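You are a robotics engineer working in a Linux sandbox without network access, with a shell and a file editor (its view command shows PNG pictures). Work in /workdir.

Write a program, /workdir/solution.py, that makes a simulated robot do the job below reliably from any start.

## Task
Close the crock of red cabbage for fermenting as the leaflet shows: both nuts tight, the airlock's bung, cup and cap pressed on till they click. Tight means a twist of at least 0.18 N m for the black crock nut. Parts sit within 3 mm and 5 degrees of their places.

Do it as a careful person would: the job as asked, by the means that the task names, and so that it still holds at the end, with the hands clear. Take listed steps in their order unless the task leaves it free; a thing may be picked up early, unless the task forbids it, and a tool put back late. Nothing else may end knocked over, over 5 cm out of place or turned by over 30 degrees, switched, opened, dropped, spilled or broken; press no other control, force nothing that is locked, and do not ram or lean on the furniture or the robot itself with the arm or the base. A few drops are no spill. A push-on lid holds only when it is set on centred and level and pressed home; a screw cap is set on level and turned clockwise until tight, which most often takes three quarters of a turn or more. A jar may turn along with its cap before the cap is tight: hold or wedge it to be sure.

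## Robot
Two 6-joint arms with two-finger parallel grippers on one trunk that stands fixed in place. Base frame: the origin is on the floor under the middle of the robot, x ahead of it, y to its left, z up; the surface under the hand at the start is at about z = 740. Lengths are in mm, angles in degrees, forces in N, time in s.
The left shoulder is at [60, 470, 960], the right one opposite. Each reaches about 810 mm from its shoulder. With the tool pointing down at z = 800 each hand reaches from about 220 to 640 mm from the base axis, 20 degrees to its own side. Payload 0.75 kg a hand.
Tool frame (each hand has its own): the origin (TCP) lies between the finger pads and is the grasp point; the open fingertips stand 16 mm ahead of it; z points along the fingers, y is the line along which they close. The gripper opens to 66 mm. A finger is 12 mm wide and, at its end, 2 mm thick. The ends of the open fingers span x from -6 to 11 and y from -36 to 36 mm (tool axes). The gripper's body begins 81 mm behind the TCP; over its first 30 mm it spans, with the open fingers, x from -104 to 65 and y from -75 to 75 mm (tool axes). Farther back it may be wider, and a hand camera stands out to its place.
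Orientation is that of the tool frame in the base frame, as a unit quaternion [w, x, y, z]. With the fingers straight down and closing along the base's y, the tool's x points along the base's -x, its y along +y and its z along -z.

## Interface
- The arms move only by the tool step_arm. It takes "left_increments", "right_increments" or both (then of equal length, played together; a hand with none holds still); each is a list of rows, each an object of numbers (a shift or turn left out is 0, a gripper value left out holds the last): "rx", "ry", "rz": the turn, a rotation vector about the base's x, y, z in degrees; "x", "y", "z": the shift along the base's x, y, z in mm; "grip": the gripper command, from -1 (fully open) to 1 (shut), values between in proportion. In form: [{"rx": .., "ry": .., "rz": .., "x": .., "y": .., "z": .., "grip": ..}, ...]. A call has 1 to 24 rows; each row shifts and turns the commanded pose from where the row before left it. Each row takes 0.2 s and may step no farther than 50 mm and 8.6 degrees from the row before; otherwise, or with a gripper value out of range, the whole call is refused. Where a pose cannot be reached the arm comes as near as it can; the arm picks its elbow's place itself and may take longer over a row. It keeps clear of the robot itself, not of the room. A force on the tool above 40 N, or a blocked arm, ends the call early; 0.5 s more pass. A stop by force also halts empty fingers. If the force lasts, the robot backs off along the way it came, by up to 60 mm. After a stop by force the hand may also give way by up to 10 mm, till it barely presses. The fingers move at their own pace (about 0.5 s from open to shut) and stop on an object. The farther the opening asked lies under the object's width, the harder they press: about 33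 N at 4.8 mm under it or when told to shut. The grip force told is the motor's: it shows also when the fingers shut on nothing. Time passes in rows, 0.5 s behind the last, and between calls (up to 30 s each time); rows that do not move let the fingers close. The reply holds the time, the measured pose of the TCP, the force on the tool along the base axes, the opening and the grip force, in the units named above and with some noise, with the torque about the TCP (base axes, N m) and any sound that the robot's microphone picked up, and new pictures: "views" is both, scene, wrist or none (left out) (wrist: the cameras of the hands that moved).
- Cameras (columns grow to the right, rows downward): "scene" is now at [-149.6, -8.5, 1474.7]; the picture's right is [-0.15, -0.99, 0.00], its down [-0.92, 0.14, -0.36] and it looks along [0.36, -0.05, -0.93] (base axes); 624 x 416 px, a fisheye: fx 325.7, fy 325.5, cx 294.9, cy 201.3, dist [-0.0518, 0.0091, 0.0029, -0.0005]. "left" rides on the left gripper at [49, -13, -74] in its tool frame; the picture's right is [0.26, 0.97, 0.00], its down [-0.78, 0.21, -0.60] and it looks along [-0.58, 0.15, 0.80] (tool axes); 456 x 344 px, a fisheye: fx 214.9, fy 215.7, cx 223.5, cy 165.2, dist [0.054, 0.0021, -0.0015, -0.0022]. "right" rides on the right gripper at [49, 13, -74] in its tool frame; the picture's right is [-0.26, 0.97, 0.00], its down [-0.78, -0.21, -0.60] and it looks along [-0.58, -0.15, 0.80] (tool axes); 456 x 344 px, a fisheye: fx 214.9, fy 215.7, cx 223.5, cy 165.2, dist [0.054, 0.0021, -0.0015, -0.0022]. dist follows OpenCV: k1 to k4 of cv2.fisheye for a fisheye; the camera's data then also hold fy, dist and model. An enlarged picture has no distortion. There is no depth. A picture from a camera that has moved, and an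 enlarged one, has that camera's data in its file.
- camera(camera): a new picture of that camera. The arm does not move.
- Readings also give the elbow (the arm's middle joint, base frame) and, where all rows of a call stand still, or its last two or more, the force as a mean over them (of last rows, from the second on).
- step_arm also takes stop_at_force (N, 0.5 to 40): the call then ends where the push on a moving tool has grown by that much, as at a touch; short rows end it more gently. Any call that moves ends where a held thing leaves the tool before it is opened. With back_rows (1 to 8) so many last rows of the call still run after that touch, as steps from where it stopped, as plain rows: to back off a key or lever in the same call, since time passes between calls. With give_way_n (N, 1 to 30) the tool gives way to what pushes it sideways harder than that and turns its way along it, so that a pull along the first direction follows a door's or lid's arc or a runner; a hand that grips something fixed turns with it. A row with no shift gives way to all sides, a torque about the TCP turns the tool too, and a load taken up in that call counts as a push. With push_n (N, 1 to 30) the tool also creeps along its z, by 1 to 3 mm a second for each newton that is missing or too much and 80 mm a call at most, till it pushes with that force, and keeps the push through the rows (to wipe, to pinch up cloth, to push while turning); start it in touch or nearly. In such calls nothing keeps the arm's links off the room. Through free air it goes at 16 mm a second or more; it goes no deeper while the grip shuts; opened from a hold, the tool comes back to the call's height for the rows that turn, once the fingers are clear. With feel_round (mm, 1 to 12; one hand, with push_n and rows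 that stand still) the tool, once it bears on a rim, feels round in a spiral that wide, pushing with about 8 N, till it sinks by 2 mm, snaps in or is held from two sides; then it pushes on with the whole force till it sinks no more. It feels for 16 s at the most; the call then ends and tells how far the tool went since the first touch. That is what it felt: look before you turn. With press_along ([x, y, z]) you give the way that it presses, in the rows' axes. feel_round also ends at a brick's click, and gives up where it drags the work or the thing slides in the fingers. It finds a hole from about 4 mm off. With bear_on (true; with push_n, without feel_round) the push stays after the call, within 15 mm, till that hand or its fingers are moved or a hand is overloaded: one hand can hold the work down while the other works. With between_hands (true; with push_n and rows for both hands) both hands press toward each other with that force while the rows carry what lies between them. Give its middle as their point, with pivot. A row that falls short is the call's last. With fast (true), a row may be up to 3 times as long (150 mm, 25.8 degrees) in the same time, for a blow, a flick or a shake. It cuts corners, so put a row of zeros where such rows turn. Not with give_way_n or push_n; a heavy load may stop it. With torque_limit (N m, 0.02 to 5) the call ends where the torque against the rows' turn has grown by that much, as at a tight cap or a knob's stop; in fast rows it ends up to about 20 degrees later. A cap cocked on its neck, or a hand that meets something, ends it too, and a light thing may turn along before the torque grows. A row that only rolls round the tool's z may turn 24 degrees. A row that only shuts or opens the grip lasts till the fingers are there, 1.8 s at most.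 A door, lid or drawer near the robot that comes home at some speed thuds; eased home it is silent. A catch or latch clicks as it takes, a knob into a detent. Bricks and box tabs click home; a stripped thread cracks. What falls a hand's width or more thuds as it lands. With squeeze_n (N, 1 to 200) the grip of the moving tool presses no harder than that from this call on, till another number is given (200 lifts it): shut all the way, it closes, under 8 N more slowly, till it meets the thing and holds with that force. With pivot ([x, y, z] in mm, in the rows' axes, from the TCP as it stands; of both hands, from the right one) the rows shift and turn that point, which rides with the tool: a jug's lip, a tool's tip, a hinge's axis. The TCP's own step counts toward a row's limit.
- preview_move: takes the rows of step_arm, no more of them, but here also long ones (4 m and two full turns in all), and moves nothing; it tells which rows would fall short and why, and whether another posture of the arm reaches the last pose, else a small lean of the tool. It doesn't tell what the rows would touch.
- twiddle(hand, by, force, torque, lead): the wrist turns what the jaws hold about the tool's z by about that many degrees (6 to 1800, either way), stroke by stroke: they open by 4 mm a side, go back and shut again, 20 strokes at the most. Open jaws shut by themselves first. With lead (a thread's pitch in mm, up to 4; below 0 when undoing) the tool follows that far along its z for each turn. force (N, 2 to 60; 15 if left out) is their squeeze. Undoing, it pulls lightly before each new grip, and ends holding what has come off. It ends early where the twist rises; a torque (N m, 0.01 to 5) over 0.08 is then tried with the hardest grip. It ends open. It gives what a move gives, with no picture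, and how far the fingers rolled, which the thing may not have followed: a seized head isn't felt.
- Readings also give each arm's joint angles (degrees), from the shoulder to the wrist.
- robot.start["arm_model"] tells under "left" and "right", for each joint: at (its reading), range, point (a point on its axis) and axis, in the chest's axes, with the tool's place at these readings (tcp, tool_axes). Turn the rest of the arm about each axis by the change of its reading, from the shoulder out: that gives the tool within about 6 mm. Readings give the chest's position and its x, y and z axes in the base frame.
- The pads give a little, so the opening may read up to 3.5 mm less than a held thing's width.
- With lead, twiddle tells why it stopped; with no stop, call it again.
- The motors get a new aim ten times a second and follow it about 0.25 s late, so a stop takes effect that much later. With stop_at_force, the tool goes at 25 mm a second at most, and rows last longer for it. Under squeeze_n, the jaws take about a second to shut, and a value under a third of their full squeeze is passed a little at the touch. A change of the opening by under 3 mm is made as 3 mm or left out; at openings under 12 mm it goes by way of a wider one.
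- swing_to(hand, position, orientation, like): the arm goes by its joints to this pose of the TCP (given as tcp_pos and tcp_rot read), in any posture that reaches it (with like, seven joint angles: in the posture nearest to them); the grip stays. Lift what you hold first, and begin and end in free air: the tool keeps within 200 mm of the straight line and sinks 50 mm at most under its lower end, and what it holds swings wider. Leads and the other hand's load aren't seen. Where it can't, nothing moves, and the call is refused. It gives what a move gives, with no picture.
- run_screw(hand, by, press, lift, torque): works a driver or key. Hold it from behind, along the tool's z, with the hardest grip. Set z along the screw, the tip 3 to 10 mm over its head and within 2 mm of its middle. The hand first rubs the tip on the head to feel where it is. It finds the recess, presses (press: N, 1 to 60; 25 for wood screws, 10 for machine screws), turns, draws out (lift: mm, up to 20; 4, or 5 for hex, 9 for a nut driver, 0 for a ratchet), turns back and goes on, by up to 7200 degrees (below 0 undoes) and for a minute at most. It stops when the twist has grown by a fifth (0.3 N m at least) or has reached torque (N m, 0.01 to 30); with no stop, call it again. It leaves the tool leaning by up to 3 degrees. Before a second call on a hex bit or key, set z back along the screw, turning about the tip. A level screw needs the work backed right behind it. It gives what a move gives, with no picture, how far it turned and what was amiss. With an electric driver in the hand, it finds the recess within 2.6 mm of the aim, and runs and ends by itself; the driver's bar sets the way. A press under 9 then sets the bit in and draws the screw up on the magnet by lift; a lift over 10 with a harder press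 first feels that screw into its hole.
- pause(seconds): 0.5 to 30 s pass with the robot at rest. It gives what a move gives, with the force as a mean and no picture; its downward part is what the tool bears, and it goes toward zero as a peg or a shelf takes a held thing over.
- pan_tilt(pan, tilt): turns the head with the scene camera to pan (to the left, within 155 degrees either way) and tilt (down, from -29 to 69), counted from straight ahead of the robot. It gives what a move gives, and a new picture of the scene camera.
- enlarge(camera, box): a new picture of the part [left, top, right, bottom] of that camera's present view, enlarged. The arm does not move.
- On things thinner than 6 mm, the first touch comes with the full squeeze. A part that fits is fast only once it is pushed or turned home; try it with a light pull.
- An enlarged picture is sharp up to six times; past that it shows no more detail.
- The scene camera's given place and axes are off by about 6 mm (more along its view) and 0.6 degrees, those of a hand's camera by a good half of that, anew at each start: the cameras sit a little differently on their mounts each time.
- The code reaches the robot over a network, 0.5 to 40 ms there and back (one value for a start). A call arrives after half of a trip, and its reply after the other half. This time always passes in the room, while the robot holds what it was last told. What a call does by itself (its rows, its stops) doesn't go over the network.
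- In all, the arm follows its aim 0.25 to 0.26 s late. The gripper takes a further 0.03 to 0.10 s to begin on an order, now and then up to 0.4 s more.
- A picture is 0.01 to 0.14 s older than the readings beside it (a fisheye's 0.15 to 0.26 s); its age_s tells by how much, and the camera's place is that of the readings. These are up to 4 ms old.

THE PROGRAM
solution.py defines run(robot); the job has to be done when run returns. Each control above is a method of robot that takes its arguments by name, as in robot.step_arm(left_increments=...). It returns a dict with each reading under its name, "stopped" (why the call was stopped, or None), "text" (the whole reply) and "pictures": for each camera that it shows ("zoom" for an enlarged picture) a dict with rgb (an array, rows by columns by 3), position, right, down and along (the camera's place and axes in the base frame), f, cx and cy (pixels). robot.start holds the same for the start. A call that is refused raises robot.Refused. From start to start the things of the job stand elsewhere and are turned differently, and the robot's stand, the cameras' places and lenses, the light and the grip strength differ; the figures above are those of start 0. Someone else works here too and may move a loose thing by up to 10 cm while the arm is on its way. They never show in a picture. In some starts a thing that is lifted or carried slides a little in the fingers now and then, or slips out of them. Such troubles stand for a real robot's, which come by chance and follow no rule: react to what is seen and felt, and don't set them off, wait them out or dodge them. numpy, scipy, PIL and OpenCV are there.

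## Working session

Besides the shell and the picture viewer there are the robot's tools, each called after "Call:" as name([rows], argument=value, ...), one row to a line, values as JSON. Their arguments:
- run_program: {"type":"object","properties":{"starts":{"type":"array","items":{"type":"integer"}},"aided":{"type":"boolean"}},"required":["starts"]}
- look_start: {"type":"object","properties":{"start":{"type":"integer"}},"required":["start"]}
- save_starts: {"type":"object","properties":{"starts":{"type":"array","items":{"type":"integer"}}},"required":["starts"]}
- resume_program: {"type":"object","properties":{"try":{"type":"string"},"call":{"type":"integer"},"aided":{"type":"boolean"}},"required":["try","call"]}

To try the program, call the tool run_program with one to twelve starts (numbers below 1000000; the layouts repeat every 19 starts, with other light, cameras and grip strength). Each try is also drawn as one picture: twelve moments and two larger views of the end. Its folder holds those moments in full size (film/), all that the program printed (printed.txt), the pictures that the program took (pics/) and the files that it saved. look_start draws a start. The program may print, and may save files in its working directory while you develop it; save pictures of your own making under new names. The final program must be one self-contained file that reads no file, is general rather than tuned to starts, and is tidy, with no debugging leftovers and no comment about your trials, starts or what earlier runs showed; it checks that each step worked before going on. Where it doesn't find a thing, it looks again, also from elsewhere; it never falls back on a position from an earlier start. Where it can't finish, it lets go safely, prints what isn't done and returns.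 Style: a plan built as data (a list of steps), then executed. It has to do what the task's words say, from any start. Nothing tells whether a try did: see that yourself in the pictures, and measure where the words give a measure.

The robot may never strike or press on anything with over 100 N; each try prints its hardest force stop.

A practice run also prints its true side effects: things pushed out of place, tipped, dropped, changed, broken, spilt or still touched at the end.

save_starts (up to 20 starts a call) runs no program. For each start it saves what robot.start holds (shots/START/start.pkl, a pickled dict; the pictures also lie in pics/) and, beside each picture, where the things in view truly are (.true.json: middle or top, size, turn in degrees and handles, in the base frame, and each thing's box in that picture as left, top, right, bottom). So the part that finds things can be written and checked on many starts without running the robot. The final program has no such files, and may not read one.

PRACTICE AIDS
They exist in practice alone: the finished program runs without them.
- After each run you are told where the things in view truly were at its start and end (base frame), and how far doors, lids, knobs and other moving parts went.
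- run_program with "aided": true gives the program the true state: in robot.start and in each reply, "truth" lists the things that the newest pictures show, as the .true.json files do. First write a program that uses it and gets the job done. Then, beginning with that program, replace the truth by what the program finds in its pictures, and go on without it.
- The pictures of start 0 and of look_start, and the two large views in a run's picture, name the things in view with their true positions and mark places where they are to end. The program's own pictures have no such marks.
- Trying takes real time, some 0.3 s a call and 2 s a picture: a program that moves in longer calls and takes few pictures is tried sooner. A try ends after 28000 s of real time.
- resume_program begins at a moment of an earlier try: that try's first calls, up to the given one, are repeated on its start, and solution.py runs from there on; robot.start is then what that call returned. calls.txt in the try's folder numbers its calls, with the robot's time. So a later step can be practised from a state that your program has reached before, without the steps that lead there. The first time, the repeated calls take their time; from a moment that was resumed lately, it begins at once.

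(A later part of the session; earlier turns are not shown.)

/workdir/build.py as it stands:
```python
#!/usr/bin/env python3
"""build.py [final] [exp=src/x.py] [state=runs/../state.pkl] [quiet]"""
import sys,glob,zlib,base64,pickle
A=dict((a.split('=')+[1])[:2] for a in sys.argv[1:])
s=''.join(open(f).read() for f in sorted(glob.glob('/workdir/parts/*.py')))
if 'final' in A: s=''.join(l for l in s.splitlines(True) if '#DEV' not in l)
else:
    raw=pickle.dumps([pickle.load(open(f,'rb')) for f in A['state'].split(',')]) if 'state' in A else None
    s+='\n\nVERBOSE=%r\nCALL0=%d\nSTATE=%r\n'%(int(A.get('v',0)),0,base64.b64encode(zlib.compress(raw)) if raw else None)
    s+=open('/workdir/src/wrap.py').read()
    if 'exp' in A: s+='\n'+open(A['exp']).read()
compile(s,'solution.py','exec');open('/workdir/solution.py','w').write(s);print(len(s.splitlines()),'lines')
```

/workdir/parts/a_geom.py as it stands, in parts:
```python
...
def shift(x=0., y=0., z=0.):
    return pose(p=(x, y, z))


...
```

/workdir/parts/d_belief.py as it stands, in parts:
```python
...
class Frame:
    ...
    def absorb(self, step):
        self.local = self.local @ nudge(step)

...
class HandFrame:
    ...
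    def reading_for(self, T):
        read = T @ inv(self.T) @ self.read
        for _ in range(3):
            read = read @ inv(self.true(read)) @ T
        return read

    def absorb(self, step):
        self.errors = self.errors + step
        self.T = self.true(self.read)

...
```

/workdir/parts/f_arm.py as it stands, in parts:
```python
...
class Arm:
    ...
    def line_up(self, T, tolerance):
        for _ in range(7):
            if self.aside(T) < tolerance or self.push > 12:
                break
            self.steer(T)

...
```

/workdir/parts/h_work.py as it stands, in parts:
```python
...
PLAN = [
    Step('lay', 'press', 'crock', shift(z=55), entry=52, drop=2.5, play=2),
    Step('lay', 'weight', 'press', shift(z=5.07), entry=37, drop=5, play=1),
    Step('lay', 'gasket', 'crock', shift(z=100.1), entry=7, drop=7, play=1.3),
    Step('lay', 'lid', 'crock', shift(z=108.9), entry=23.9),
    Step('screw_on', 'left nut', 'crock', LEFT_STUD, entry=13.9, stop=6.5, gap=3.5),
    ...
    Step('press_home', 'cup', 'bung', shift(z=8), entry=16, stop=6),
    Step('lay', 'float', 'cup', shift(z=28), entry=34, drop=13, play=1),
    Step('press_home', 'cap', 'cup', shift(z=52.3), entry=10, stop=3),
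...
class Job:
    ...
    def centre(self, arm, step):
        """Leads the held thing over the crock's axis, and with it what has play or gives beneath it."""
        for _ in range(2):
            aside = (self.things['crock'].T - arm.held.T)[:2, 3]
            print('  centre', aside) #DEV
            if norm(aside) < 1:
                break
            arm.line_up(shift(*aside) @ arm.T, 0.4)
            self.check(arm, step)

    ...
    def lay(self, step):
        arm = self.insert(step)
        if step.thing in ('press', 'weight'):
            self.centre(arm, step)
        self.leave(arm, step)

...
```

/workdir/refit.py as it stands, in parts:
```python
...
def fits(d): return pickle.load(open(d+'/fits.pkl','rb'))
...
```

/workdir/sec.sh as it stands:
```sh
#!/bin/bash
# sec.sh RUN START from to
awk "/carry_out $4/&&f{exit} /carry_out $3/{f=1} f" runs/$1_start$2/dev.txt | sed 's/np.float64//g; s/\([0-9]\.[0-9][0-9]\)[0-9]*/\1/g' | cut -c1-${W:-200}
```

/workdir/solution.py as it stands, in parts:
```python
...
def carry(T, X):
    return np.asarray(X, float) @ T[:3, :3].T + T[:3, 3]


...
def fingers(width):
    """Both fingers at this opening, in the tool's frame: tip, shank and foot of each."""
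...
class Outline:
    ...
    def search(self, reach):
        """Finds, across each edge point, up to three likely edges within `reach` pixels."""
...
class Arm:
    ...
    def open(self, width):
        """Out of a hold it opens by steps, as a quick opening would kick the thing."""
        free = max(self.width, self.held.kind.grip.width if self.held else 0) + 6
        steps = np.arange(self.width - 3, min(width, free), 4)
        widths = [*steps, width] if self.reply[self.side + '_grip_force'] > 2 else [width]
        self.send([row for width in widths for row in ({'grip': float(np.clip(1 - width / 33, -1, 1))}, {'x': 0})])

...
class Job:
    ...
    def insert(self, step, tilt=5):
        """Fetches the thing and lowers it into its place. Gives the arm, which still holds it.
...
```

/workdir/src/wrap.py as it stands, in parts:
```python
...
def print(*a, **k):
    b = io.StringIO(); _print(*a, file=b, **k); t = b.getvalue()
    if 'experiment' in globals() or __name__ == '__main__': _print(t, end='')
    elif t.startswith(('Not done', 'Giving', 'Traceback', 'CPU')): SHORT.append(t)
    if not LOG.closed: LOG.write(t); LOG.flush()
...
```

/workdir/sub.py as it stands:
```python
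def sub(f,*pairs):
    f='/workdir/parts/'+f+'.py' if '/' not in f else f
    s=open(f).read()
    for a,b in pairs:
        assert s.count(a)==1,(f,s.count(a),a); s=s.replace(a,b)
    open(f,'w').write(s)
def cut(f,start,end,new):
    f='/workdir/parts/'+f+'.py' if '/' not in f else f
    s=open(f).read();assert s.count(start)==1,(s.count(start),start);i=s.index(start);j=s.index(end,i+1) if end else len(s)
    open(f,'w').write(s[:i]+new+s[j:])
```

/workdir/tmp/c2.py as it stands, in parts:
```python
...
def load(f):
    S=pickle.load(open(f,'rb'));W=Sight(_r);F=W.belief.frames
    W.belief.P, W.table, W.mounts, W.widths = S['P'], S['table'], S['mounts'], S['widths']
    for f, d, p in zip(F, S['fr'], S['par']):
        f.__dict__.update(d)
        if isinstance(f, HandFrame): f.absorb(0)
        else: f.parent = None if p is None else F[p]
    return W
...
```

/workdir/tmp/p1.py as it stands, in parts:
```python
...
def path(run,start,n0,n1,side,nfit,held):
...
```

```bash
cd /workdir && grep -n -A3 "def centre" parts/d_belief.py parts/e_sight.py; cat > tmp/e2.py <<'E'
from sub import *
sub('h_work',("""        for _ in range(2):
            aside = (self.things['crock'].T - arm.held.T)[:2, 3]
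""","""        for _ in range(3):
            aside = (self.things['crock'].centre - arm.held.centre)[:2]
"""),("if norm(aside) < 1:","if norm(aside) < 0.6:"),("arm.line_up(shift(*aside) @ arm.T, 0.4)","arm.line_up(shift(*aside) @ arm.T, 0.3)"),
("('press', 'weight'):","('press', 'weight', 'float'):"),("entry=34, drop=13","entry=34, drop=8"))
E
./py tmp/e2.py
cat > src/x_air.py <<'E'
PLAN[:] = [s for s in PLAN if s.thing in ('gasket', 'lid', 'bung', 'cup', 'float', 'cap', 'crock')]
E
python3 build.py exp=src/x_air.py
```

```text
parts/d_belief.py:166:    def centre(self):
parts/d_belief.py-167-        return carry(self.T, self.middle)
parts/d_belief.py-168-
parts/d_belief.py-169-    @property
2107 lines
```

Call:
run_program(starts=[1071,1072,1073,1074,1075,1076,1077,1078,1079,1080,1081,1082], aided=true)

```text
start 1071: the program ran to its end; ended at 1234 s after 1041 calls; force stops 0; side effects: kraut lid on the floor; kraut bung on the floor; kraut cup on the floor; kraut float on the floor; picture: runs/056_start1071/film.png
truly, at the start (base frame, mm): red cabbage crock middle [525.0, 20.0, 806.0], turned -90.0 degrees; cabbage press middle [376.0, 275.0, 761.0], turned -85.0 degrees; crock weight middle [380.0, 93.0, 752.0], turned -82.0 degrees; crock gasket middle [547.0, 261.0, 744.0], turned 90.0 degrees; crock lid middle [542.0, -216.0, 754.0], turned 1.0 degrees; airlock float middle [408.0, -61.0, 759.0], turned 178.0 degrees; black crock nut middle [293.0, 174.0, 749.0], turned -82.0 degrees; black crock nut middle [403.0, 159.0, 749.0], turned 155.0 degrees; airlock bung middle [374.0, 12.0, 752.0], turned 138.0 degrees; airlock cup middle [383.0, -134.0, 776.0], turned -90.0 degrees; airlock cap middle [342.0, -241.0, 750.0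], turned -128.0 degrees; airlock holder middle [383.0, -134.0, 750.0], turned -90.0 degrees
truly, at the end (base frame, mm): red cabbage crock middle [525.0, 21.0, 806.0], turned -90.0 degrees; cabbage press middle [376.0, 275.0, 761.0], turned -85.0 degrees; crock weight middle [380.0, 93.0, 752.0], turned -82.0 degrees; crock gasket middle [525.0, 21.0, 844.0], turned 135.0 degrees; crock lid middle [246.0, 367.0, 58.0], turned -30.0 degrees; black crock nut middle [293.0, 174.0, 749.0], turned -82.0 degrees; black crock nut middle [403.0, 159.0, 749.0], turned 155.0 degrees; airlock bung middle [246.0, 379.0, 49.0], turned -30.0 degrees; airlock cup middle [246.0, 400.0, 32.0], turned 140.0 degrees; airlock cap middle [342.0, -241.0, 750.0], turned -128.0 degrees
truly, parts that move: light switch rocker turns from -7 (shut) to 7 (open) degrees: 7 at the start, 7 to 7 on the way, 7 at the end
Giving up: too many tries
Not done: press home the cap
Not done: look over the crock
CPU 204 s

start 1072: the program ran to its end; ended at 673 s after 617 calls; force stops 0; side effects: none; picture: runs/056_start1072/film.png
truly, at the start (base frame, mm): red cabbage crock middle [516.0, 117.0, 806.0], turned -85.0 degrees; cabbage press middle [398.0, 383.0, 761.0], turned -98.0 degrees; crock weight middle [353.0, 236.0, 752.0], turned -16.0 degrees; crock gasket middle [558.0, 352.0, 744.0], turned -90.0 degrees; crock lid middle [550.0, -108.0, 754.0], turned -1.0 degrees; airlock float middle [307.0, 42.0, 759.0], turned 76.0 degrees; black crock nut middle [362.0, 55.0, 749.0], turned 83.0 degrees; black crock nut middle [360.0, 122.0, 749.0], turned 60.0 degrees; airlock bung middle [385.0, -117.0, 752.0], turned 15.0 degrees; airlock cup middle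 [315.0, -18.0, 764.0], turned -175.0 degrees; airlock cap middle [344.0, -193.0, 750.0], turned 78.0 degrees; airlock holder middle [360.0, -21.0, 750.0], turned -73.0 degrees; fermenting crock leaflet middle [732.0, 127.0, 943.0], turned -90.0 degrees
truly, at the end (base frame, mm): red cabbage crock middle [516.0, 117.0, 806.0], turned -85.0 degrees; cabbage press middle [398.0, 383.0, 761.0], turned -98.0 degrees; crock weight middle [353.0, 236.0, 752.0], turned -16.0 degrees; crock gasket middle [516.0, 118.0, 844.0], turned -48.0 degrees; crock lid middle [515.0, 118.0, 863.0], turned -85.0 degrees; airlock float middle [516.0, 118.0, 920.0], turned 106.0 degrees; black crock nut middle [362.0, 55.0, 749.0], turned 83.0 degrees; black crock nut middle [360.0, 122.0, 749.0], turned 60.0 degrees; airlock bung middle [515.0, 118.0, 877.0], turned 32.0 degrees; airlock cup middle [515.0, 118.0, 904.0], turned -150.0 degrees; airlock cap middle [515.0, 118.0, 936.0], turned 92.0 degrees
truly, parts that move: light switch rocker turns from -7 (shut) to 7 (open) degrees: 7 at the start, 7 to 7 on the way, 7 at the end
CPU 84 s

start 1073: the program ran to its end; ended at 556 s after 543 calls; force stops 0; side effects: none; picture: runs/056_start1073/film.png
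truly, at the start (base frame, mm): red cabbage crock middle [469.0, 182.0, 806.0], turned 82.0 degrees; cabbage press middle [326.0, 436.0, 761.0], turned 176.0 degrees; crock weight middle [301.0, 319.0, 752.0], turned 2.0 degrees; crock gasket middle [495.0, 413.0, 744.0], turned -93.0 degrees; crock lid middle [490.0, -68.0, 754.0], turned -5.0 degrees; airlock float middle [280.0, -91.0, 759.0], turned -55.0 degrees; black crock nut middle [276.0, 117.0, 749.0], turned -105.0 degrees; black crock nut middle [303.0, -38.0, 749.0], turned -93.0 degrees; airlock bung middle [337.0, 128.0, 752.0], turned -60.0 degrees; airlock cup middle [298.0, 217.0, 760.0], turned 120.0 degrees; airlock cap middle [318.0, -148.0, 750.0], turned 97.0 degrees; airlock holder middle [310.0, 25.0, 750.0], turned -90.0 degrees; fermenting crock leaflet middle [687.0, 177.0, 943.0], turned -92.0 degrees
truly, at the end (base frame, mm): red cabbage crock middle [469.0, 182.0, 806.0], turned 82.0 degrees; cabbage press middle [326.0, 436.0, 761.0], turned 176.0 degrees; crock weight middle [301.0, 319.0, 752.0], turned 2.0 degrees; crock gasket middle [468.0, 183.0, 844.0], turned -117.0 degrees; crock lid middle [468.0, 184.0, 863.0], turned -97.0 degrees; airlock float middle [470.0, 183.0, 920.0], turned -19.0 degrees; black crock nut middle [276.0, 117.0, 749.0], turned -105.0 degrees; black crock nut middle [303.0, -38.0, 749.0], turned -93.0 degrees; airlock bung middle [468.0, 184.0, 877.0], turned -52.0 degrees; airlock cup middle [468.0, 184.0, 904.0], turned -143.0 degrees; airlock cap middle [468.0, 184.0, 936.0], turned 152.0 degrees
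truly, parts that move: light switch rocker turns from -7 (shut) to 7 (open) degrees: 7 at the start, 7 to 7 on the way, 7 at the end
CPU 54 s

start 1074: the program ran to its end; ended at 1248 s after 1065 calls; force stops 0; side effects: none; picture: runs/056_start1074/film.png
truly, at the start (base frame, mm): red cabbage crock middle [525.0, 70.0, 806.0], turned -90.0 degrees; cabbage press middle [401.0, 327.0, 761.0], turned -90.0 degrees; crock weight middle [390.0, 135.0, 752.0], turned 18.0 degrees; crock gasket middle [558.0, 302.0, 744.0], turned -90.0 degrees; crock lid middle [539.0, -171.0, 754.0], turned -3.0 degrees; airlock float middle [339.0, 56.0, 759.0], turned -28.0 degrees; black crock nut middle [397.0, 218.0, 749.0], turned 72.0 degrees; black crock nut middle [324.0, 230.0, 749.0], turned 89.0 degrees; airlock bung middle [358.0, -10.0, 752.0], turned 147.0 degrees; airlock cup middle [301.0, -119.0, 761.0], turned -138.0 degrees; airlock cap middle [359.0, -227.0, 750.0], turned -139.0 degrees; airlock holder middle [349.0, -117.0, 750.0], turned -102.0 degrees; fermenting crock leaflet middle [730.0, 71.0, 943.0], turned -92.0 degrees
truly, at the end (base frame, mm): red cabbage crock middle [525.0, 70.0, 806.0], turned -90.0 degrees; cabbage press middle [401.0, 327.0, 761.0], turned -90.0 degrees; crock weight middle [390.0, 135.0, 752.0], turned 18.0 degrees; crock gasket middle [525.0, 69.0, 844.0], turned -48.0 degrees; crock lid middle [515.0, 109.0, 879.0], turned 87.0 degrees; airlock float middle [512.0, 102.0, 936.0], turned -104.0 degrees; black crock nut middle [397.0, 218.0, 749.0], turned 72.0 degrees; black crock nut middle [324.0, 230.0, 749.0], turned 89.0 degrees; airlock bung middle [515.0, 107.0, 894.0], turned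 136.0 degrees; airlock cup middle [514.0, 103.0, 920.0], turned -172.0 degrees; airlock cap middle [359.0, -227.0, 750.0], turned -139.0 degrees
truly, parts that move: light switch rocker turns from -7 (shut) to 7 (open) degrees: 7 at the start, 7 to 7 on the way, 7 at the end
Giving up: too many tries
Not done: press home the cap
Not done: look over the crock
CPU 253 s

start 1075: the program ran to its end; ended at 572 s after 567 calls; force stops 0; side effects: none; picture: runs/056_start1075/film.png
truly, at the start (base frame, mm): red cabbage crock middle [529.0, -25.0, 806.0], turned -95.0 degrees; cabbage press middle [369.0, 197.0, 761.0], turned 56.0 degrees; crock weight middle [375.0, 72.0, 752.0], turned -92.0 degrees; crock gasket middle [561.0, 204.0, 744.0], turned -92.0 degrees; crock lid middle [542.0, -273.0, 754.0], turned -5.0 degrees; airlock float middle [312.0, -174.0, 759.0], turned -60.0 degrees; black crock nut middle [383.0, -210.0, 749.0], turned -94.0 degrees; black crock nut middle [336.0, 3.0, 749.0], turned 122.0 degrees; airlock bung middle [369.0, -65.0, 752.0], turned 177.0 degrees; airlock cup middle [373.0, -147.0, 776.0], turned -76.0 degrees; airlock cap middle [378.0, -310.0, 750.0], turned 12.0 degrees; airlock holder middle [373.0, -147.0, 750.0], turned -76.0 degrees
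truly, at the end (base frame, mm): red cabbage crock middle [529.0, -26.0, 806.0], turned -95.0 degrees; cabbage press middle [369.0, 197.0, 761.0], turned 56.0 degrees; crock weight middle [375.0, 72.0, 752.0], turned -92.0 degrees; crock gasket middle [530.0, -25.0, 844.0], turned -141.0 degrees; crock lid middle [530.0, -27.0, 863.0], turned 85.0 degrees; airlock float middle [531.0, -26.0, 920.0], turned -176.0 degrees; black crock nut middle [383.0, -210.0, 749.0], turned -94.0 degrees; black crock nut middle [336.0, 3.0, 749.0], turned 122.0 degrees; airlock bung middle [530.0, -27.0, 877.0], turned -149.0 degrees; airlock cup middle [530.0, -27.0, 904.0], turned -21.0 degrees; airlock cap middle [530.0, -27.0, 936.0], turned -119.0 degrees
truly, parts that move: light switch rocker turns from -7 (shut) to 7 (open) degrees: 7 at the start, 7 to 7 on the way, 7 at the end
CPU 52 s

start 1076: the program ran to its end; ended at 1205 s after 971 calls; force stops 0; side effects: kraut lid on the floor; kraut bung on the floor; kraut cup on the floor; kraut float on the floor; picture: runs/056_start1076/film.png
truly, at the start (base frame, mm): red cabbage crock middle [575.0, -30.0, 806.0], turned -90.0 degrees; cabbage press middle [429.0, 231.0, 761.0], turned -47.0 degrees; crock weight middle [406.0, 80.0, 752.0], turned -99.0 degrees; crock gasket middle [608.0, 202.0, 744.0], turned -90.0 degrees; crock lid middle [598.0, -247.0, 754.0], turned -9.0 degrees; airlock float middle [428.0, -75.0, 759.0], turned 51.0 degrees; black crock nut middle [497.0, 106.0, 749.0], turned -3.0 degrees; black crock nut middle [429.0, 5.0, 749.0], turned 139.0 degrees; airlock bung middle [372.0, -98.0, 752.0], turned -177.0 degrees; airlock cup middle [404.0, -162.0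, 776.0], turned -85.0 degrees; airlock cap middle [431.0, -320.0, 750.0], turned 27.0 degrees; airlock holder middle [404.0, -162.0, 750.0], turned -85.0 degrees; fermenting crock leaflet middle [766.0, -35.0, 943.0], turned -90.0 degrees
truly, at the end (base frame, mm): red cabbage crock middle [575.0, -30.0, 806.0], turned -90.0 degrees; cabbage press middle [429.0, 231.0, 761.0], turned -47.0 degrees; crock weight middle [406.0, 80.0, 752.0], turned -99.0 degrees; crock gasket middle [575.0, -29.0, 844.0], turned -62.0 degrees; crock lid middle [388.0, -604.0, 14.0], turned 59.0 degrees; airlock float middle [891.0, -567.0, 11.0], turned 1.0 degrees; black crock nut middle [497.0, 106.0, 749.0], turned -3.0 degrees; black crock nut middle [429.0, 5.0, 749.0], turned 139.0 degrees; airlock bung middle [388.0, -604.0, 28.0], turned 30.0 degrees; airlock cup middle [388.0, -605.0, 55.0], turned -32.0 degrees; airlock cap middle [431.0, -320.0, 750.0], turned 27.0 degrees
truly, parts that move: light switch rocker turns from -7 (shut) to 7 (open) degrees: 7 at the start, 7 to 7 on the way, 7 at the end
Giving up: too many tries
Not done: press home the cap
Not done: look over the crock
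CPU 171 s

start 1077: the program ran to its end; ended at 532 s after 515 calls; force stops 0; side effects: none; picture: runs/056_start1077/film.png
truly, at the start (base frame, mm): red cabbage crock middle [474.0, 141.0, 806.0], turned -93.0 degrees; cabbage press middle [344.0, 382.0, 761.0], turned -90.0 degrees; crock weight middle [335.0, 254.0, 752.0], turned -83.0 degrees; crock gasket middle [504.0, 355.0, 744.0], turned 94.0 degrees; crock lid middle [502.0, -134.0, 754.0], turned 0.0 degrees; airlock float middle [276.0, -72.0, 759.0], turned 37.0 degrees; black crock nut middle [338.0, 163.0, 749.0], turned -70.0 degrees; black crock nut middle [269.0, 257.0, 749.0], turned 63.0 degrees; airlock bung middle [348.0, 110.0, 752.0], turned -93.0 degrees; airlock cup middle [324.0, 11.0, 776.0], turned -91.0 degrees; airlock cap middle [316.0, -154.0, 750.0], turned -6.0 degrees; airlock holder middle [324.0, 11.0, 750.0], turned -91.0 degrees; fermenting crock leaflet middle [685.0, 123.0, 943.0], turned -92.0 degrees
truly, at the end (base frame, mm): red cabbage crock middle [473.0, 141.0, 806.0], turned -93.0 degrees; cabbage press middle [344.0, 382.0, 761.0], turned -90.0 degrees; crock weight middle [335.0, 254.0, 752.0], turned -83.0 degrees; crock gasket middle [473.0, 142.0, 844.0], turned 84.0 degrees; crock lid middle [474.0, 141.0, 863.0], turned 87.0 degrees; airlock float middle [474.0, 141.0, 920.0], turned 59.0 degrees; black crock nut middle [338.0, 163.0, 749.0], turned -70.0 degrees; black crock nut middle [269.0, 257.0, 749.0], turned 63.0 degrees; airlock bung middle [474.0, 141.0, 877.0], turned -112.0 degrees; airlock cup middle [474.0, 141.0, 904.0], turned -69.0 degrees; airlock cap middle [474.0, 141.0, 936.0], turned 16.0 degrees
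truly, parts that move: light switch rocker turns from -7 (shut) to 7 (open) degrees: 7 at the start, 7 to 7 on the way, 7 at the end
CPU 64 s

start 1078: the program ran to its end; ended at 1283 s after 1065 calls; force stops 0; side effects: kraut lid on the floor; kraut bung on the floor; kraut cup on the floor; kraut float on the floor; picture: runs/056_start1078/film.png
truly, at the start (base frame, mm): red cabbage crock middle [480.0, 145.0, 806.0], turned -90.0 degrees; cabbage press middle [292.0, 427.0, 761.0], turned 167.0 degrees; crock weight middle [325.0, 307.0, 752.0], turned -170.0 degrees; crock gasket middle [483.0, 378.0, 744.0], turned -20.0 degrees; crock lid middle [500.0, -73.0, 754.0], turned 4.0 degrees; airlock float middle [275.0, -111.0, 759.0], turned 36.0 degrees; black crock nut middle [308.0, 153.0, 749.0], turned 103.0 degrees; black crock nut middle [349.0, 225.0, 749.0], turned 68.0 degrees; airlock bung middle [278.0, 77.0, 752.0], turned -99.0 degrees; airlock cup middle [284.0, -6.0, 775.0], turned -152.0 degrees; airlock cap middle [331.0, -108.0, 750.0], turned 175.0 degrees; airlock holder middle [316.0, 2.0, 750.0], turned -98.0 degrees; fermenting crock leaflet middle [679.0, 170.0, 943.0], turned -90.0 degrees
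truly, at the end (base frame, mm): red cabbage crock middle [480.0, 145.0, 806.0], turned -90.0 degrees; cabbage press middle [293.0, 419.0, 761.0], turned 164.0 degrees; crock weight middle [325.0, 307.0, 752.0], turned -170.0 degrees; crock gasket middle [480.0, 145.0, 844.0], turned -43.0 degrees; crock lid middle [182.0, 601.0, 58.0], turned 117.0 degrees; airlock float middle [682.0, 871.0, 19.0], turned 74.0 degrees; black crock nut middle [308.0, 153.0, 749.0], turned 103.0 degrees; black crock nut middle [349.0, 225.0, 749.0], turned 68.0 degrees; airlock bung middle [172.0, 595.0, 49.0], turned 42.0 degrees; airlock cup middle [154.0, 583.0, 32.0], turned 179.0 degrees; airlock cap middle [331.0, -108.0, 750.0], turned 175.0 degrees
truly, parts that move: light switch rocker turns from -7 (shut) to 7 (open) degrees: 7 at the start, 7 to 7 on the way, 7 at the end
Giving up: too many tries
Not done: press home the cap
Not done: look over the crock
CPU 236 s

start 1079: the program ran to its end; ended at 1296 s after 1086 calls; force stops 0; side effects: none; picture: runs/056_start1079/film.png
truly, at the start (base frame, mm): red cabbage crock middle [508.0, 39.0, 806.0], turned 103.0 degrees; cabbage press middle [372.0, 269.0, 761.0], turned -85.0 degrees; crock weight middle [356.0, 140.0, 752.0], turned 97.0 degrees; crock gasket middle [550.0, 256.0, 744.0], turned -92.0 degrees; crock lid middle [511.0, -208.0, 754.0], turned -1.0 degrees; airlock float middle [307.0, -63.0, 759.0], turned -28.0 degrees; black crock nut middle [370.0, 58.0, 749.0], turned 89.0 degrees; black crock nut middle [305.0, 45.0, 749.0], turned 86.0 degrees; airlock bung middle [371.0, -48.0, 752.0], turned 25.0 degrees; airlock cup middle [343.0, -166.0, 760.0], turned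 45.0 degrees; airlock cap middle [348.0, -300.0, 750.0], turned -116.0 degrees; airlock holder middle [360.0, -122.0, 750.0], turned -89.0 degrees; fermenting crock leaflet middle [729.0, 20.0, 943.0], turned -90.0 degrees
truly, at the end (base frame, mm): red cabbage crock middle [508.0, 39.0, 806.0], turned 103.0 degrees; cabbage press middle [372.0, 269.0, 761.0], turned -85.0 degrees; crock weight middle [356.0, 140.0, 752.0], turned 97.0 degrees; crock gasket middle [508.0, 39.0, 844.0], turned -88.0 degrees; crock lid middle [509.0, 117.0, 881.0], turned 100.0 degrees; airlock float middle [521.0, 108.0, 937.0], turned 25.0 degrees; black crock nut middle [370.0, 58.0, 749.0], turned 89.0 degrees; black crock nut middle [305.0, 45.0, 749.0], turned 86.0 degrees; airlock bung middle [512.0, 115.0, 896.0], turned -1.0 degrees; airlock cup middle [516.0, 111.0, 922.0], turned -122.0 degrees; airlock cap middle [348.0, -300.0, 750.0], turned -116.0 degrees
truly, parts that move: light switch rocker turns from -7 (shut) to 7 (open) degrees: 7 at the start, 7 to 7 on the way, 7 at the end
Giving up: too many tries
Not done: press home the cap
Not done: look over the crock
CPU 223 s

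start 1080: the program ran to its end; ended at 597 s after 578 calls; force stops 0; side effects: none; picture: runs/056_start1080/film.png
truly, at the start (base frame, mm): red cabbage crock middle [483.0, 53.0, 806.0], turned -91.0 degrees; cabbage press middle [346.0, 326.0, 761.0], turned -2.0 degrees; crock weight middle [331.0, 199.0, 752.0], turned -101.0 degrees; crock gasket middle [508.0, 302.0, 744.0], turned -90.0 degrees; crock lid middle [497.0, -149.0, 754.0], turned 0.0 degrees; airlock float middle [433.0, -274.0, 759.0], turned 102.0 degrees; black crock nut middle [324.0, -1.0, 749.0], turned 157.0 degrees; black crock nut middle [265.0, 18.0, 749.0], turned 171.0 degrees; airlock bung middle [327.0, -137.0, 752.0], turned -90.0 degrees; airlock cup middle [311.0, 98.0, 760.0], turned -84.0 degrees; airlock cap middle [297.0, -199.0, 750.0], turned -101.0 degrees; airlock holder middle [310.0, -75.0, 750.0], turned -90.0 degrees; fermenting crock leaflet middle [694.0, 76.0, 943.0], turned -89.0 degrees
truly, at the end (base frame, mm): red cabbage crock middle [482.0, 53.0, 806.0], turned -91.0 degrees; cabbage press middle [346.0, 326.0, 761.0], turned -2.0 degrees; crock weight middle [331.0, 199.0, 752.0], turned -101.0 degrees; crock gasket middle [482.0, 53.0, 844.0], turned -40.0 degrees; crock lid middle [481.0, 53.0, 863.0], turned 89.0 degrees; airlock float middle [481.0, 52.0, 921.0], turned 25.0 degrees; black crock nut middle [324.0, -1.0, 749.0], turned 157.0 degrees; black crock nut middle [265.0, 18.0, 749.0], turned 171.0 degrees; airlock bung middle [481.0, 53.0, 877.0], turned -41.0 degrees; airlock cup middle [481.0, 53.0, 905.0], turned -177.0 degrees; airlock cap middle [480.0, 52.0, 936.0], turned 178.0 degrees
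truly, parts that move: light switch rocker turns from -7 (shut) to 7 (open) degrees: 7 at the start, 7 to 7 on the way, 7 at the end
CPU 54 s

start 1081: the program ran to its end; ended at 559 s after 562 calls; force stops 0; side effects: none; picture: runs/056_start1081/film.png
truly, at the start (base frame, mm): red cabbage crock middle [477.0, 95.0, 806.0], turned -89.0 degrees; cabbage press middle [346.0, 312.0, 761.0], turned -101.0 degrees; crock weight middle [321.0, 139.0, 752.0], turned -16.0 degrees; crock gasket middle [521.0, 306.0, 744.0], turned -100.0 degrees; crock lid middle [513.0, -171.0, 754.0], turned 5.0 degrees; airlock float middle [448.0, -43.0, 759.0], turned -178.0 degrees; black crock nut middle [318.0, 67.0, 749.0], turned -63.0 degrees; black crock nut middle [265.0, 74.0, 749.0], turned 177.0 degrees; airlock bung middle [315.0, -10.0, 752.0], turned -105.0 degrees; airlock cup middle [308.0, -94.0, 776.0], turned -70.0 degrees; airlock cap middle [345.0, -203.0, 750.0], turned -125.0 degrees; airlock holder middle [308.0, -94.0, 750.0], turned -70.0 degrees; fermenting crock leaflet middle [685.0, 64.0, 943.0], turned -89.0 degrees
truly, at the end (base frame, mm): red cabbage crock middle [477.0, 95.0, 806.0], turned -89.0 degrees; cabbage press middle [346.0, 312.0, 761.0], turned -101.0 degrees; crock weight middle [321.0, 139.0, 752.0], turned -16.0 degrees; crock gasket middle [478.0, 94.0, 844.0], turned -68.0 degrees; crock lid middle [476.0, 94.0, 863.0], turned 91.0 degrees; airlock float middle [474.0, 92.0, 920.0], turned 143.0 degrees; black crock nut middle [318.0, 67.0, 749.0], turned -63.0 degrees; black crock nut middle [265.0, 74.0, 749.0], turned 177.0 degrees; airlock bung middle [476.0, 94.0, 877.0], turned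 -71.0 degrees; airlock cup middle [475.0, 94.0, 904.0], turned -51.0 degrees; airlock cap middle [475.0, 93.0, 936.0], turned 156.0 degrees
truly, parts that move: light switch rocker turns from -7 (shut) to 7 (open) degrees: 7 at the start, 7 to 7 on the way, 7 at the end
CPU 56 s

start 1082: the program ran to its end; ended at 1324 s after 1133 calls; force stops 0; side effects: none; picture: runs/056_start1082/film.png
truly, at the start (base frame, mm): red cabbage crock middle [522.0, 6.0, 806.0], turned -89.0 degrees; cabbage press middle [368.0, 311.0, 761.0], turned 119.0 degrees; crock weight middle [327.0, 156.0, 752.0], turned 173.0 degrees; crock gasket middle [558.0, 252.0, 744.0], turned -90.0 degrees; crock lid middle [547.0, -226.0, 754.0], turned 2.0 degrees; airlock float middle [391.0, -197.0, 759.0], turned -87.0 degrees; black crock nut middle [359.0, 90.0, 749.0], turned 173.0 degrees; black crock nut middle [325.0, 17.0, 749.0], turned -82.0 degrees; airlock bung middle [400.0, -42.0, 752.0], turned 111.0 degrees; airlock cup middle [318.0, -56.0, 760.0], turned -143.0 degrees; airlock cap middle [342.0, -270.0, 750.0], turned 166.0 degrees; airlock holder middle [360.0, -125.0, 750.0], turned -90.0 degrees; fermenting crock leaflet middle [732.0, 17.0, 943.0], turned -88.0 degrees
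truly, at the end (base frame, mm): red cabbage crock middle [522.0, 6.0, 806.0], turned -89.0 degrees; cabbage press middle [368.0, 311.0, 761.0], turned 119.0 degrees; crock weight middle [327.0, 156.0, 752.0], turned 173.0 degrees; crock gasket middle [521.0, 5.0, 844.0], turned -156.0 degrees; crock lid middle [316.0, -56.0, 773.0], turned 70.0 degrees; airlock float middle [314.0, -55.0, 831.0], turned -12.0 degrees; black crock nut middle [359.0, 90.0, 749.0], turned 173.0 degrees; black crock nut middle [307.0, -15.0, 749.0], turned -73.0 degrees; airlock bung middle [315.0, -56.0, 788.0], turned 75.0 degrees; airlock cup middle [313.0, -56.0, 815.0], turned -164.0 degrees; airlock cap middle [342.0, -270.0, 750.0], turned 166.0 degrees
truly, parts that move: light switch rocker turns from -7 (shut) to 7 (open) degrees: 7 at the start, 7 to 7 on the way, 7 at the end
Giving up: too many tries
Not done: press home the cap
Not done: look over the crock
CPU 292 s
```

```bash
cd /workdir; W=200 ./sec.sh 056 1071 float crock | grep -v "vs truth" | sed -n 1,75p
```

```text
>> 408 carry_out float
>> 408 survey 
>> 413 pick left float
gripped float 21.0 30.3
>> 441 check left float
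offset [-2.28  2.06 75.47 -0.28 -0.14 -0.16]
>> 446 check left float
offset [-2.27  1.51 56.64  0.08 -0.14 -0.2 ]
>> 459 check left float
offset [-0.28  2.86 39.82 -0.17 -0.46  0.34]
>> 480 check left float
offset [-1.69 -0.18  6.43 -0.36 -0.58 -0.41]
  centre [ 2.14 -1.29]
>> 487 check left float
offset [-0.17 -0.77  6.1  -0.63 -0.9  -0.25]
  centre [ 0.74 -0.79]
>> 492 check left float
offset [-0.18 -0.63  5.58 -0.58 -0.87 -0.26]
  centre [ 0.76 -0.93]
>> 497 check left float
offset [ 0.4  -1.23  4.75 -0.79 -1.04 -0.29]
>> 501 leave left float
   MOVED lid [524.0, 22.0, 863.0] -> [524.0, 22.0, 876.0] between 502 and 503
   MOVED bung [524.0, 22.0, 877.0] -> [524.0, 22.0, 890.0] between 502 and 503
   MOVED cup [524.0, 22.0, 904.0] -> [523.0, 23.0, 918.0] between 502 and 503
   MOVED lid [524.0, 22.0, 876.0] -> [524.0, 22.0, 916.0] between 504 and 505
   MOVED bung [524.0, 22.0, 890.0] -> [524.0, 23.0, 930.0] between 504 and 505
   MOVED cup [523.0, 23.0, 918.0] -> [523.0, 23.0, 957.0] between 504 and 505
laid float [  -1.72   -1.6    27.15   -1.66   -0.55 -110.42] [(0.09), (0.04)]
   MOVED lid [524.0, 22.0, 917.0] -> [271.0, 482.0, 1008.0] between 507 and 508
   MOVED bung [524.0, 23.0, 932.0] -> [276.0, 481.0, 1022.0] between 507 and 508
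   MOVED cup [523.0, 23.0, 959.0] -> [285.0, 481.0, 1047.0] between 507 and 508
   MOVED lid [271.0, 482.0, 1008.0] -> [241.0, 491.0, 1001.0] between 508 and 509
   MOVED bung [276.0, 481.0, 1022.0] -> [246.0, 491.0, 1014.0] between 508 and 509
   MOVED cup [285.0, 481.0, 1047.0] -> [256.0, 490.0, 1040.0] between 508 and 509
>> 515 carry_out cap
>> 515 survey 
   MOVED lid [242.0, 490.0, 1000.0] -> [348.0, 174.0, 932.0] between 521 and 522
   MOVED float [262.0, 490.0, 1053.0] -> [361.0, 164.0, 987.0] between 521 and 522
   MOVED bung [247.0, 490.0, 1013.0] -> [351.0, 172.0, 946.0] between 521 and 522
   MOVED cup [256.0, 490.0, 1039.0] -> [357.0, 168.0, 972.0] between 521 and 522
   MOVED lid [350.0, 175.0, 931.0] -> [384.0, 76.0, 872.0] between 526 and 527
   MOVED float [361.0, 164.0, 987.0] -> [384.0, 72.0, 929.0] between 526 and 527
   MOVED bung [353.0, 172.0, 945.0] -> [384.0, 76.0, 886.0] between 526 and 527
   MOVED cup [358.0, 168.0, 972.0] -> [384.0, 74.0, 913.0] between 526 and 527
   MOVED lid [385.0, 75.0, 873.0] -> [323.0, 56.0, 846.0] between 532 and 533
   MOVED float [385.0, 71.0, 930.0] -> [339.0, 52.0, 901.0] between 532 and 533
   MOVED bung [385.0, 74.0, 887.0] -> [327.0, 55.0, 860.0] between 532 and 533
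   MOVED cup [385.0, 73.0, 914.0] -> [334.0, 53.0, 886.0] between 532 and 533
   MOVED lid [324.0, 54.0, 846.0] -> [418.0, 172.0, 866.0] between 539 and 540
   MOVED float [339.0, 51.0, 901.0] -> [444.0, 150.0, 913.0] between 539 and 540
   MOVED bung [327.0, 54.0, 859.0] -> [424.0, 167.0, 878.0] between 539 and 540
   MOVED cup [334.0, 52.0, 886.0] -> [436.0, 157.0, 901.0] between 539 and 540
   MOVED lid [418.0, 172.0, 866.0] -> [305.0, 156.0, 925.0] between 543 and 544
   MOVED float [444.0, 150.0, 913.0] -> [309.0, 169.0, 981.0] between 543 and 544
   MOVED bung [424.0, 166.0, 878.0] -> [306.0, 159.0, 939.0] between 543 and 544
   MOVED cup [436.0, 157.0, 901.0] -> [307.0, 165.0, 966.0] between 543 and 544
   MOVED lid [304.0, 158.0, 925.0] -> [380.0, 216.0, 914.0] between 549 and 550
   MOVED float [309.0, 170.0, 982.0] -> [400.0, 222.0, 968.0] between 549 and 550
   MOVED bung [305.0, 161.0, 940.0] -> [385.0, 217.0, 928.0] between 549 and 550
   MOVED cup [307.0, 166.0, 966.0] -> [393.0, 220.0, 953.0] between 549 and 550
   MOVED lid [381.0, 215.0, 914.0] -> [251.0, 466.0, 991.0] between 554 and 555
   MOVED float [400.0, 222.0, 968.0] -> [265.0, 478.0, 1045.0] between 554 and 555
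   MOVED bung [385.0, 217.0, 928.0] -> [254.0, 468.0, 1004.0] between 554 and 555
   MOVED cup [394.0, 219.0, 954.0] -> [260.0, 473.0, 1030.0] between 554 and 555
Trouble: the crock is not found
>> 591 recover 
   MOVED lid [257.0, 465.0, 989.0] -> [257.0, 459.0, 989.0] between 591 and 592
   MOVED float [265.0, 478.0, 1045.0] -> [265.0, 471.0, 1045.0] between 591 and 592
   MOVED bung [258.0, 468.0, 1003.0] -> [258.0, 462.0, 1003.0] between 591 and 592
   MOVED cup [261.0, 473.0, 1029.0] -> [261.0, 467.0, 1030.0] between 591 and 592
>> 593 survey 
   MOVED lid [257.0, 457.0, 989.0] -> [341.0, 141.0, 918.0] between 598 and 599
   MOVED float [265.0, 470.0, 1044.0] -> [351.0, 152.0, 974.0] between 598 and 599
   MOVED bung [259.0, 460.0, 1003.0] -> [343.0, 144.0, 932.0] between 598 and 599
```

```bash
cd /workdir && for s in 1074 1076 1078 1079 1082; do echo == $s; W=130 ./sec.sh 056 $s float crock | grep -v "vs truth\|^   v[0-9]" | grep -m1 -B7 -A1 "MOVED lid"; done; python3 tmp/ln.py 056
```

```text
== 1074
offset [-1.58 -1.01  8.09 -0.1   0.1  -0.26]
  centre [1.16 0.21]
>> 444 check left float
offset [-1.06 -0.79  5.47 -0.1   0.05 -0.25]
  centre [ 0.59 -0.06]
>> 448 leave left float
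   MOVED cup [525.0, 71.0, 904.0] -> [522.0, 68.0, 906.0] between 448 and 449
   MOVED lid [524.0, 69.0, 865.0] -> [524.0, 71.0, 880.0] between 449 and 450
   MOVED bung [523.0, 69.0, 879.0] -> [523.0, 70.0, 895.0] between 449 and 450
== 1076
  centre [-0.86 -0.13]
>> 455 check right float
offset [-0.11 -0.72  2.16 -0.34  0.23 -0.17]
  centre [-0.57  0.29]
>> 466 check right float
offset [-0.27  0.62  0.57 -0.22 -0.11 -0.16]
>> 470 leave right float
   MOVED lid [575.0, -31.0, 863.0] -> [574.0, -31.0, 873.0] between 471 and 472
   MOVED bung [575.0, -31.0, 877.0] -> [573.0, -31.0, 887.0] between 471 and 472
== 1078
  centre [1.6  0.32]
>> 454 check left float
offset [-0.77  0.39  3.21 -0.1   0.34  0.17]
  centre [ 0.61 -0.83]
>> 465 check left float
offset [ 0.75 -0.78  2.95 -0.5  -0.03  0.06]
>> 469 leave left float
   MOVED lid [479.0, 145.0, 863.0] -> [479.0, 146.0, 878.0] between 470 and 471
   MOVED bung [479.0, 145.0, 877.0] -> [478.0, 146.0, 893.0] between 470 and 471
== 1079
offset [-0.88 -0.05  6.46  0.4   0.25 -0.02]
  centre [0.6  0.09]
>> 507 check left float
offset [-0.34  0.56  4.65  0.32  0.3  -0.09]
  centre [ 0.15 -0.49]
>> 511 leave left float
   MOVED cup [508.0, 39.0, 904.0] -> [506.0, 36.0, 906.0] between 511 and 512
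   MOVED lid [507.0, 37.0, 864.0] -> [507.0, 38.0, 881.0] between 512 and 513
   MOVED bung [507.0, 37.0, 879.0] -> [507.0, 38.0, 896.0] between 512 and 513
== 1082
  centre [0.91 0.55]
>> 451 check right float
offset [-0.44  0.16  4.37 -0.09 -0.44  0.27]
  centre [0.86 0.45]
>> 458 check right float
offset [-0.6   0.25  4.21 -0.18 -0.36  0.27]
>> 462 leave right float
   MOVED lid [520.0, 6.0, 863.0] -> [520.0, 5.0, 876.0] between 463 and 464
   MOVED bung [520.0, 6.0, 877.0] -> [520.0, 4.0, 890.0] between 463 and 464
/workdir/runs/056_start1071 substring not found
1072 l 1 [-1.0  0.0] [-1.0  0.0] [-1.0  1.0] [-0.0 -0.1] [-1.0  1.0] [-0.0 -0.1] [-1.0  1.0] [-1.0  1.0] [ 2.0  1.0] [ 1.0  0.0]
1073 l 2 [-1.0  1.0] [ 0.0  1.0] [ 0.0  1.0] [ 1.0  0.1] [-1.0  1.0] [ 0.6  0.1] [-1.0  2.0] [-1.0  2.0] [ 1.0  0.0] [ 2.0 -1.0]
/workdir/runs/056_start1074 substring not found
/workdir/runs/056_start1076 substring not found
1077 l 2 [ 1.0  1.0] [ 1.0  1.0] [ 1.0  2.0] [ 0.2  0.9] [ 0.0  1.0] [ 0.2  0.3] [ 1.0  0.0] [ 1.0  0.0] [ 0.0  0.0] [ 0.0  0.0]
/workdir/runs/056_start1078 substring not found
/workdir/runs/056_start1079 substring not found
1080 r 4 [ 0.0  1.0] [-1.0  0.0] [-2.0 -2.0] [-1.1 -0.6] [-2.0 -1.0] [-0.9 -0.1] [-2.0 -1.0] [-1.0  0.0] [ 0.0 -1.0] [ 0.0 -1.0]
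1081 r 4 [ 1.0  1.0] [ 0.0  2.0] [-1.0  1.0] [ 0.7  0.8] [-3.0 -2.0] [-0.9 -1.3] [-2.0 -2.0] [-1.0 -1.0] [-1.0 -2.0] [-1.0 -2.0]
/workdir/runs/056_start1082 substring not found
cup after cup | after float | cap clicked, bel | centred, bel | end | lid | float-cup before cap, end
mean     [ 0.0  0.8] [-0.2  0.8] [-0.6  0.6] [ 0.1  0.2] [-1.4  0.0] [-0.2 -0.2] [-1.0  0.0] [-0.6  0.4] [ 0.4 -0.4] [ 0.4 -0.8]
std      [ 0.9  0.4] [ 0.7  0.7] [ 1.0  1.4] [ 0.7  0.6] [ 1.0  1.3] [ 0.6  0.6] [ 1.1  1.4] [ 0.8  1.0] [ 1.0  1.0] [ 1.0  0.7]
```

```bash
cd /workdir && cat tmp/c2.py; sed -n 1,179p parts/d_belief.py | grep -n "class \|def " ; cat > tmp/mg.py <<'E'
import pickle,glob,sys,re,numpy as np
sys.path.insert(0,'tmp')
import c2
np.set_printoptions(precision=1,suppress=True,linewidth=220,sign=' ',floatmode='fixed')
import solution as S
B=[]
for d in sorted(glob.glob('/workdir/runs/%s_*'%sys.argv[1])):
    try: L=pickle.load(open(d+'/log.pkl','rb')); txt=open(d+'/dev.txt').read(); F=pickle.load(open(d+'/fits.pkl','rb'))
    except: continue
    m=re.search(r'>> (\d+) leave (\w+) float',txt)
    if not m: continue
    n,side=int(m[1]),m[2]
    sn=[f for f in F if f['n']<=n][-1]['snap']
    W=c2.load(glob.glob(d+'/state_*_carry_out.pkl')[0]); h=W.hands[side]; h.read,h.errors,h.load=sn['hands'][side]; h.absorb(0)
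    low=S.carry(h.T,np.concatenate([b.v for b in S.fingers(22)]))[:,2].min()
    cup=sn['things']['cup'][0]; fl=sn['things']['float'][0]
    B.append(low-cup[2,3]-60)
    print(d[-13:],'tips over rim %.1f'%B[-1],'float over cup %.1f'%(fl[2,3]-cup[2,3]),'LIFTED' if 'MOVED lid' in txt[m.start():] else '')
print(np.sort(B))
E
./py tmp/mg.py 056; ./py tmp/mg.py '05[012]' | tail -2
```

```text
from dev import *
class _R: pass
_r=_R();_r.start=pickle.load(open('/workdir/shots/0/start.pkl','rb'))
def load(f):
    S=pickle.load(open(f,'rb'));W=Sight(_r);F=W.belief.frames
    W.belief.P, W.table, W.mounts, W.widths = S['P'], S['table'], S['mounts'], S['widths']
    for f, d, p in zip(F, S['fr'], S['par']):
        f.__dict__.update(d)
        if isinstance(f, HandFrame): f.absorb(0)
        else: f.parent = None if p is None else F[p]
    return W
if __name__=='__main__':
  W=load('runs/050_start1034/state_0380_carry_out.pkl')
  step=PLAN[3];th=W.things['lid'];goal=W.things['crock'].T@step.seat
  for k in range(4):
    w=Chooser(W,th,goal,36).best();T=w.thing.T@w.grasp
    print(w.cost,w.side,w.thing.name,w.goal is goal,joints(w.side,T),joints(w.side,W.hands[w.side].reading_for(T)))
    w.thing.tried.append((w.side,T))
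  th.tried=[];c=Chooser(W,th,goal,36);print(c.hop(c.picks,c.puts,goal).cost,{s:(c.picks[s].min(),c.puts[s].min()) for s in SIDES})
3:class Belief:
6:    def __init__(self):
9:    def enter(self, frame, sigma):
15:    def fade(self, index, kept, added):
20:    def correct(self, H, S, y, info):
30:class Frame:
33:    def __init__(self, belief, local, sigma, parent=None):
38:    def T(self):
41:    def absorb(self, step):
44:    def jacobian(self):
49:    def seen_from(self, other):
56:    def attach(self, parent):
62:    def spin(self, yaw):
68:    def doubt(self, sigma):
73:    def loosen(self, sigma):
76:    def put(self, local, sigma, parent=None):
81:class HandFrame:
90:    def __init__(self, belief, side, read):
95:    def terms(self, q):
98:    def chain(self, read):
103:    def true(self, read):
106:    def reading_for(self, T):
112:    def absorb(self, step):
116:    def take_reading(self, read):
123:    def jacobian(self):
131:class Thing(Frame):
132:    def __init__(self, belief, name, kind):
143:    def root(self):
148:    def stack(self):
153:    def shape(self, company):
160:    def mark(self):
166:    def centre(self):
170:    def tilt(self):
173:    def resting(self, xy, tilt=0, yaw=0):
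056_start1071 tips over rim -5.0 float over cup 32.7 LIFTED
056_start1072 tips over rim 1.5 float over cup 33.7 
056_start1073 tips over rim 0.1 float over cup 34.4 
056_start1074 tips over rim -0.3 float over cup 33.5 LIFTED
056_start1075 tips over rim -3.0 float over cup 31.4 
056_start1076 tips over rim -4.0 float over cup 28.6 LIFTED
056_start1077 tips over rim 2.5 float over cup 36.0 
056_start1078 tips over rim -2.9 float over cup 30.9 LIFTED
056_start1079 tips over rim -0.7 float over cup 32.6 LIFTED
056_start1080 tips over rim -3.4 float over cup 31.2 
056_start1081 tips over rim -0.2 float over cup 36.1 
056_start1082 tips over rim -3.1 float over cup 32.2 LIFTED
[-4.98 -3.99 -3.44 -3.07 -2.99 -2.88 -0.68 -0.33 -0.15  0.14  1.53  2.49]
052_start1058 tips over rim 6.1 float over cup 41.0 
[ 2.86  3.04  4.26  5.08  5.16  5.47  5.71  5.93  6.08  6.11  6.26  6.86  6.95  7.02  7.08  7.15  7.27  7.84  7.86  8.32  8.35  8.45  8.53  8.82  8.93  8.98  9.02  9.05  9.07  9.67]
```

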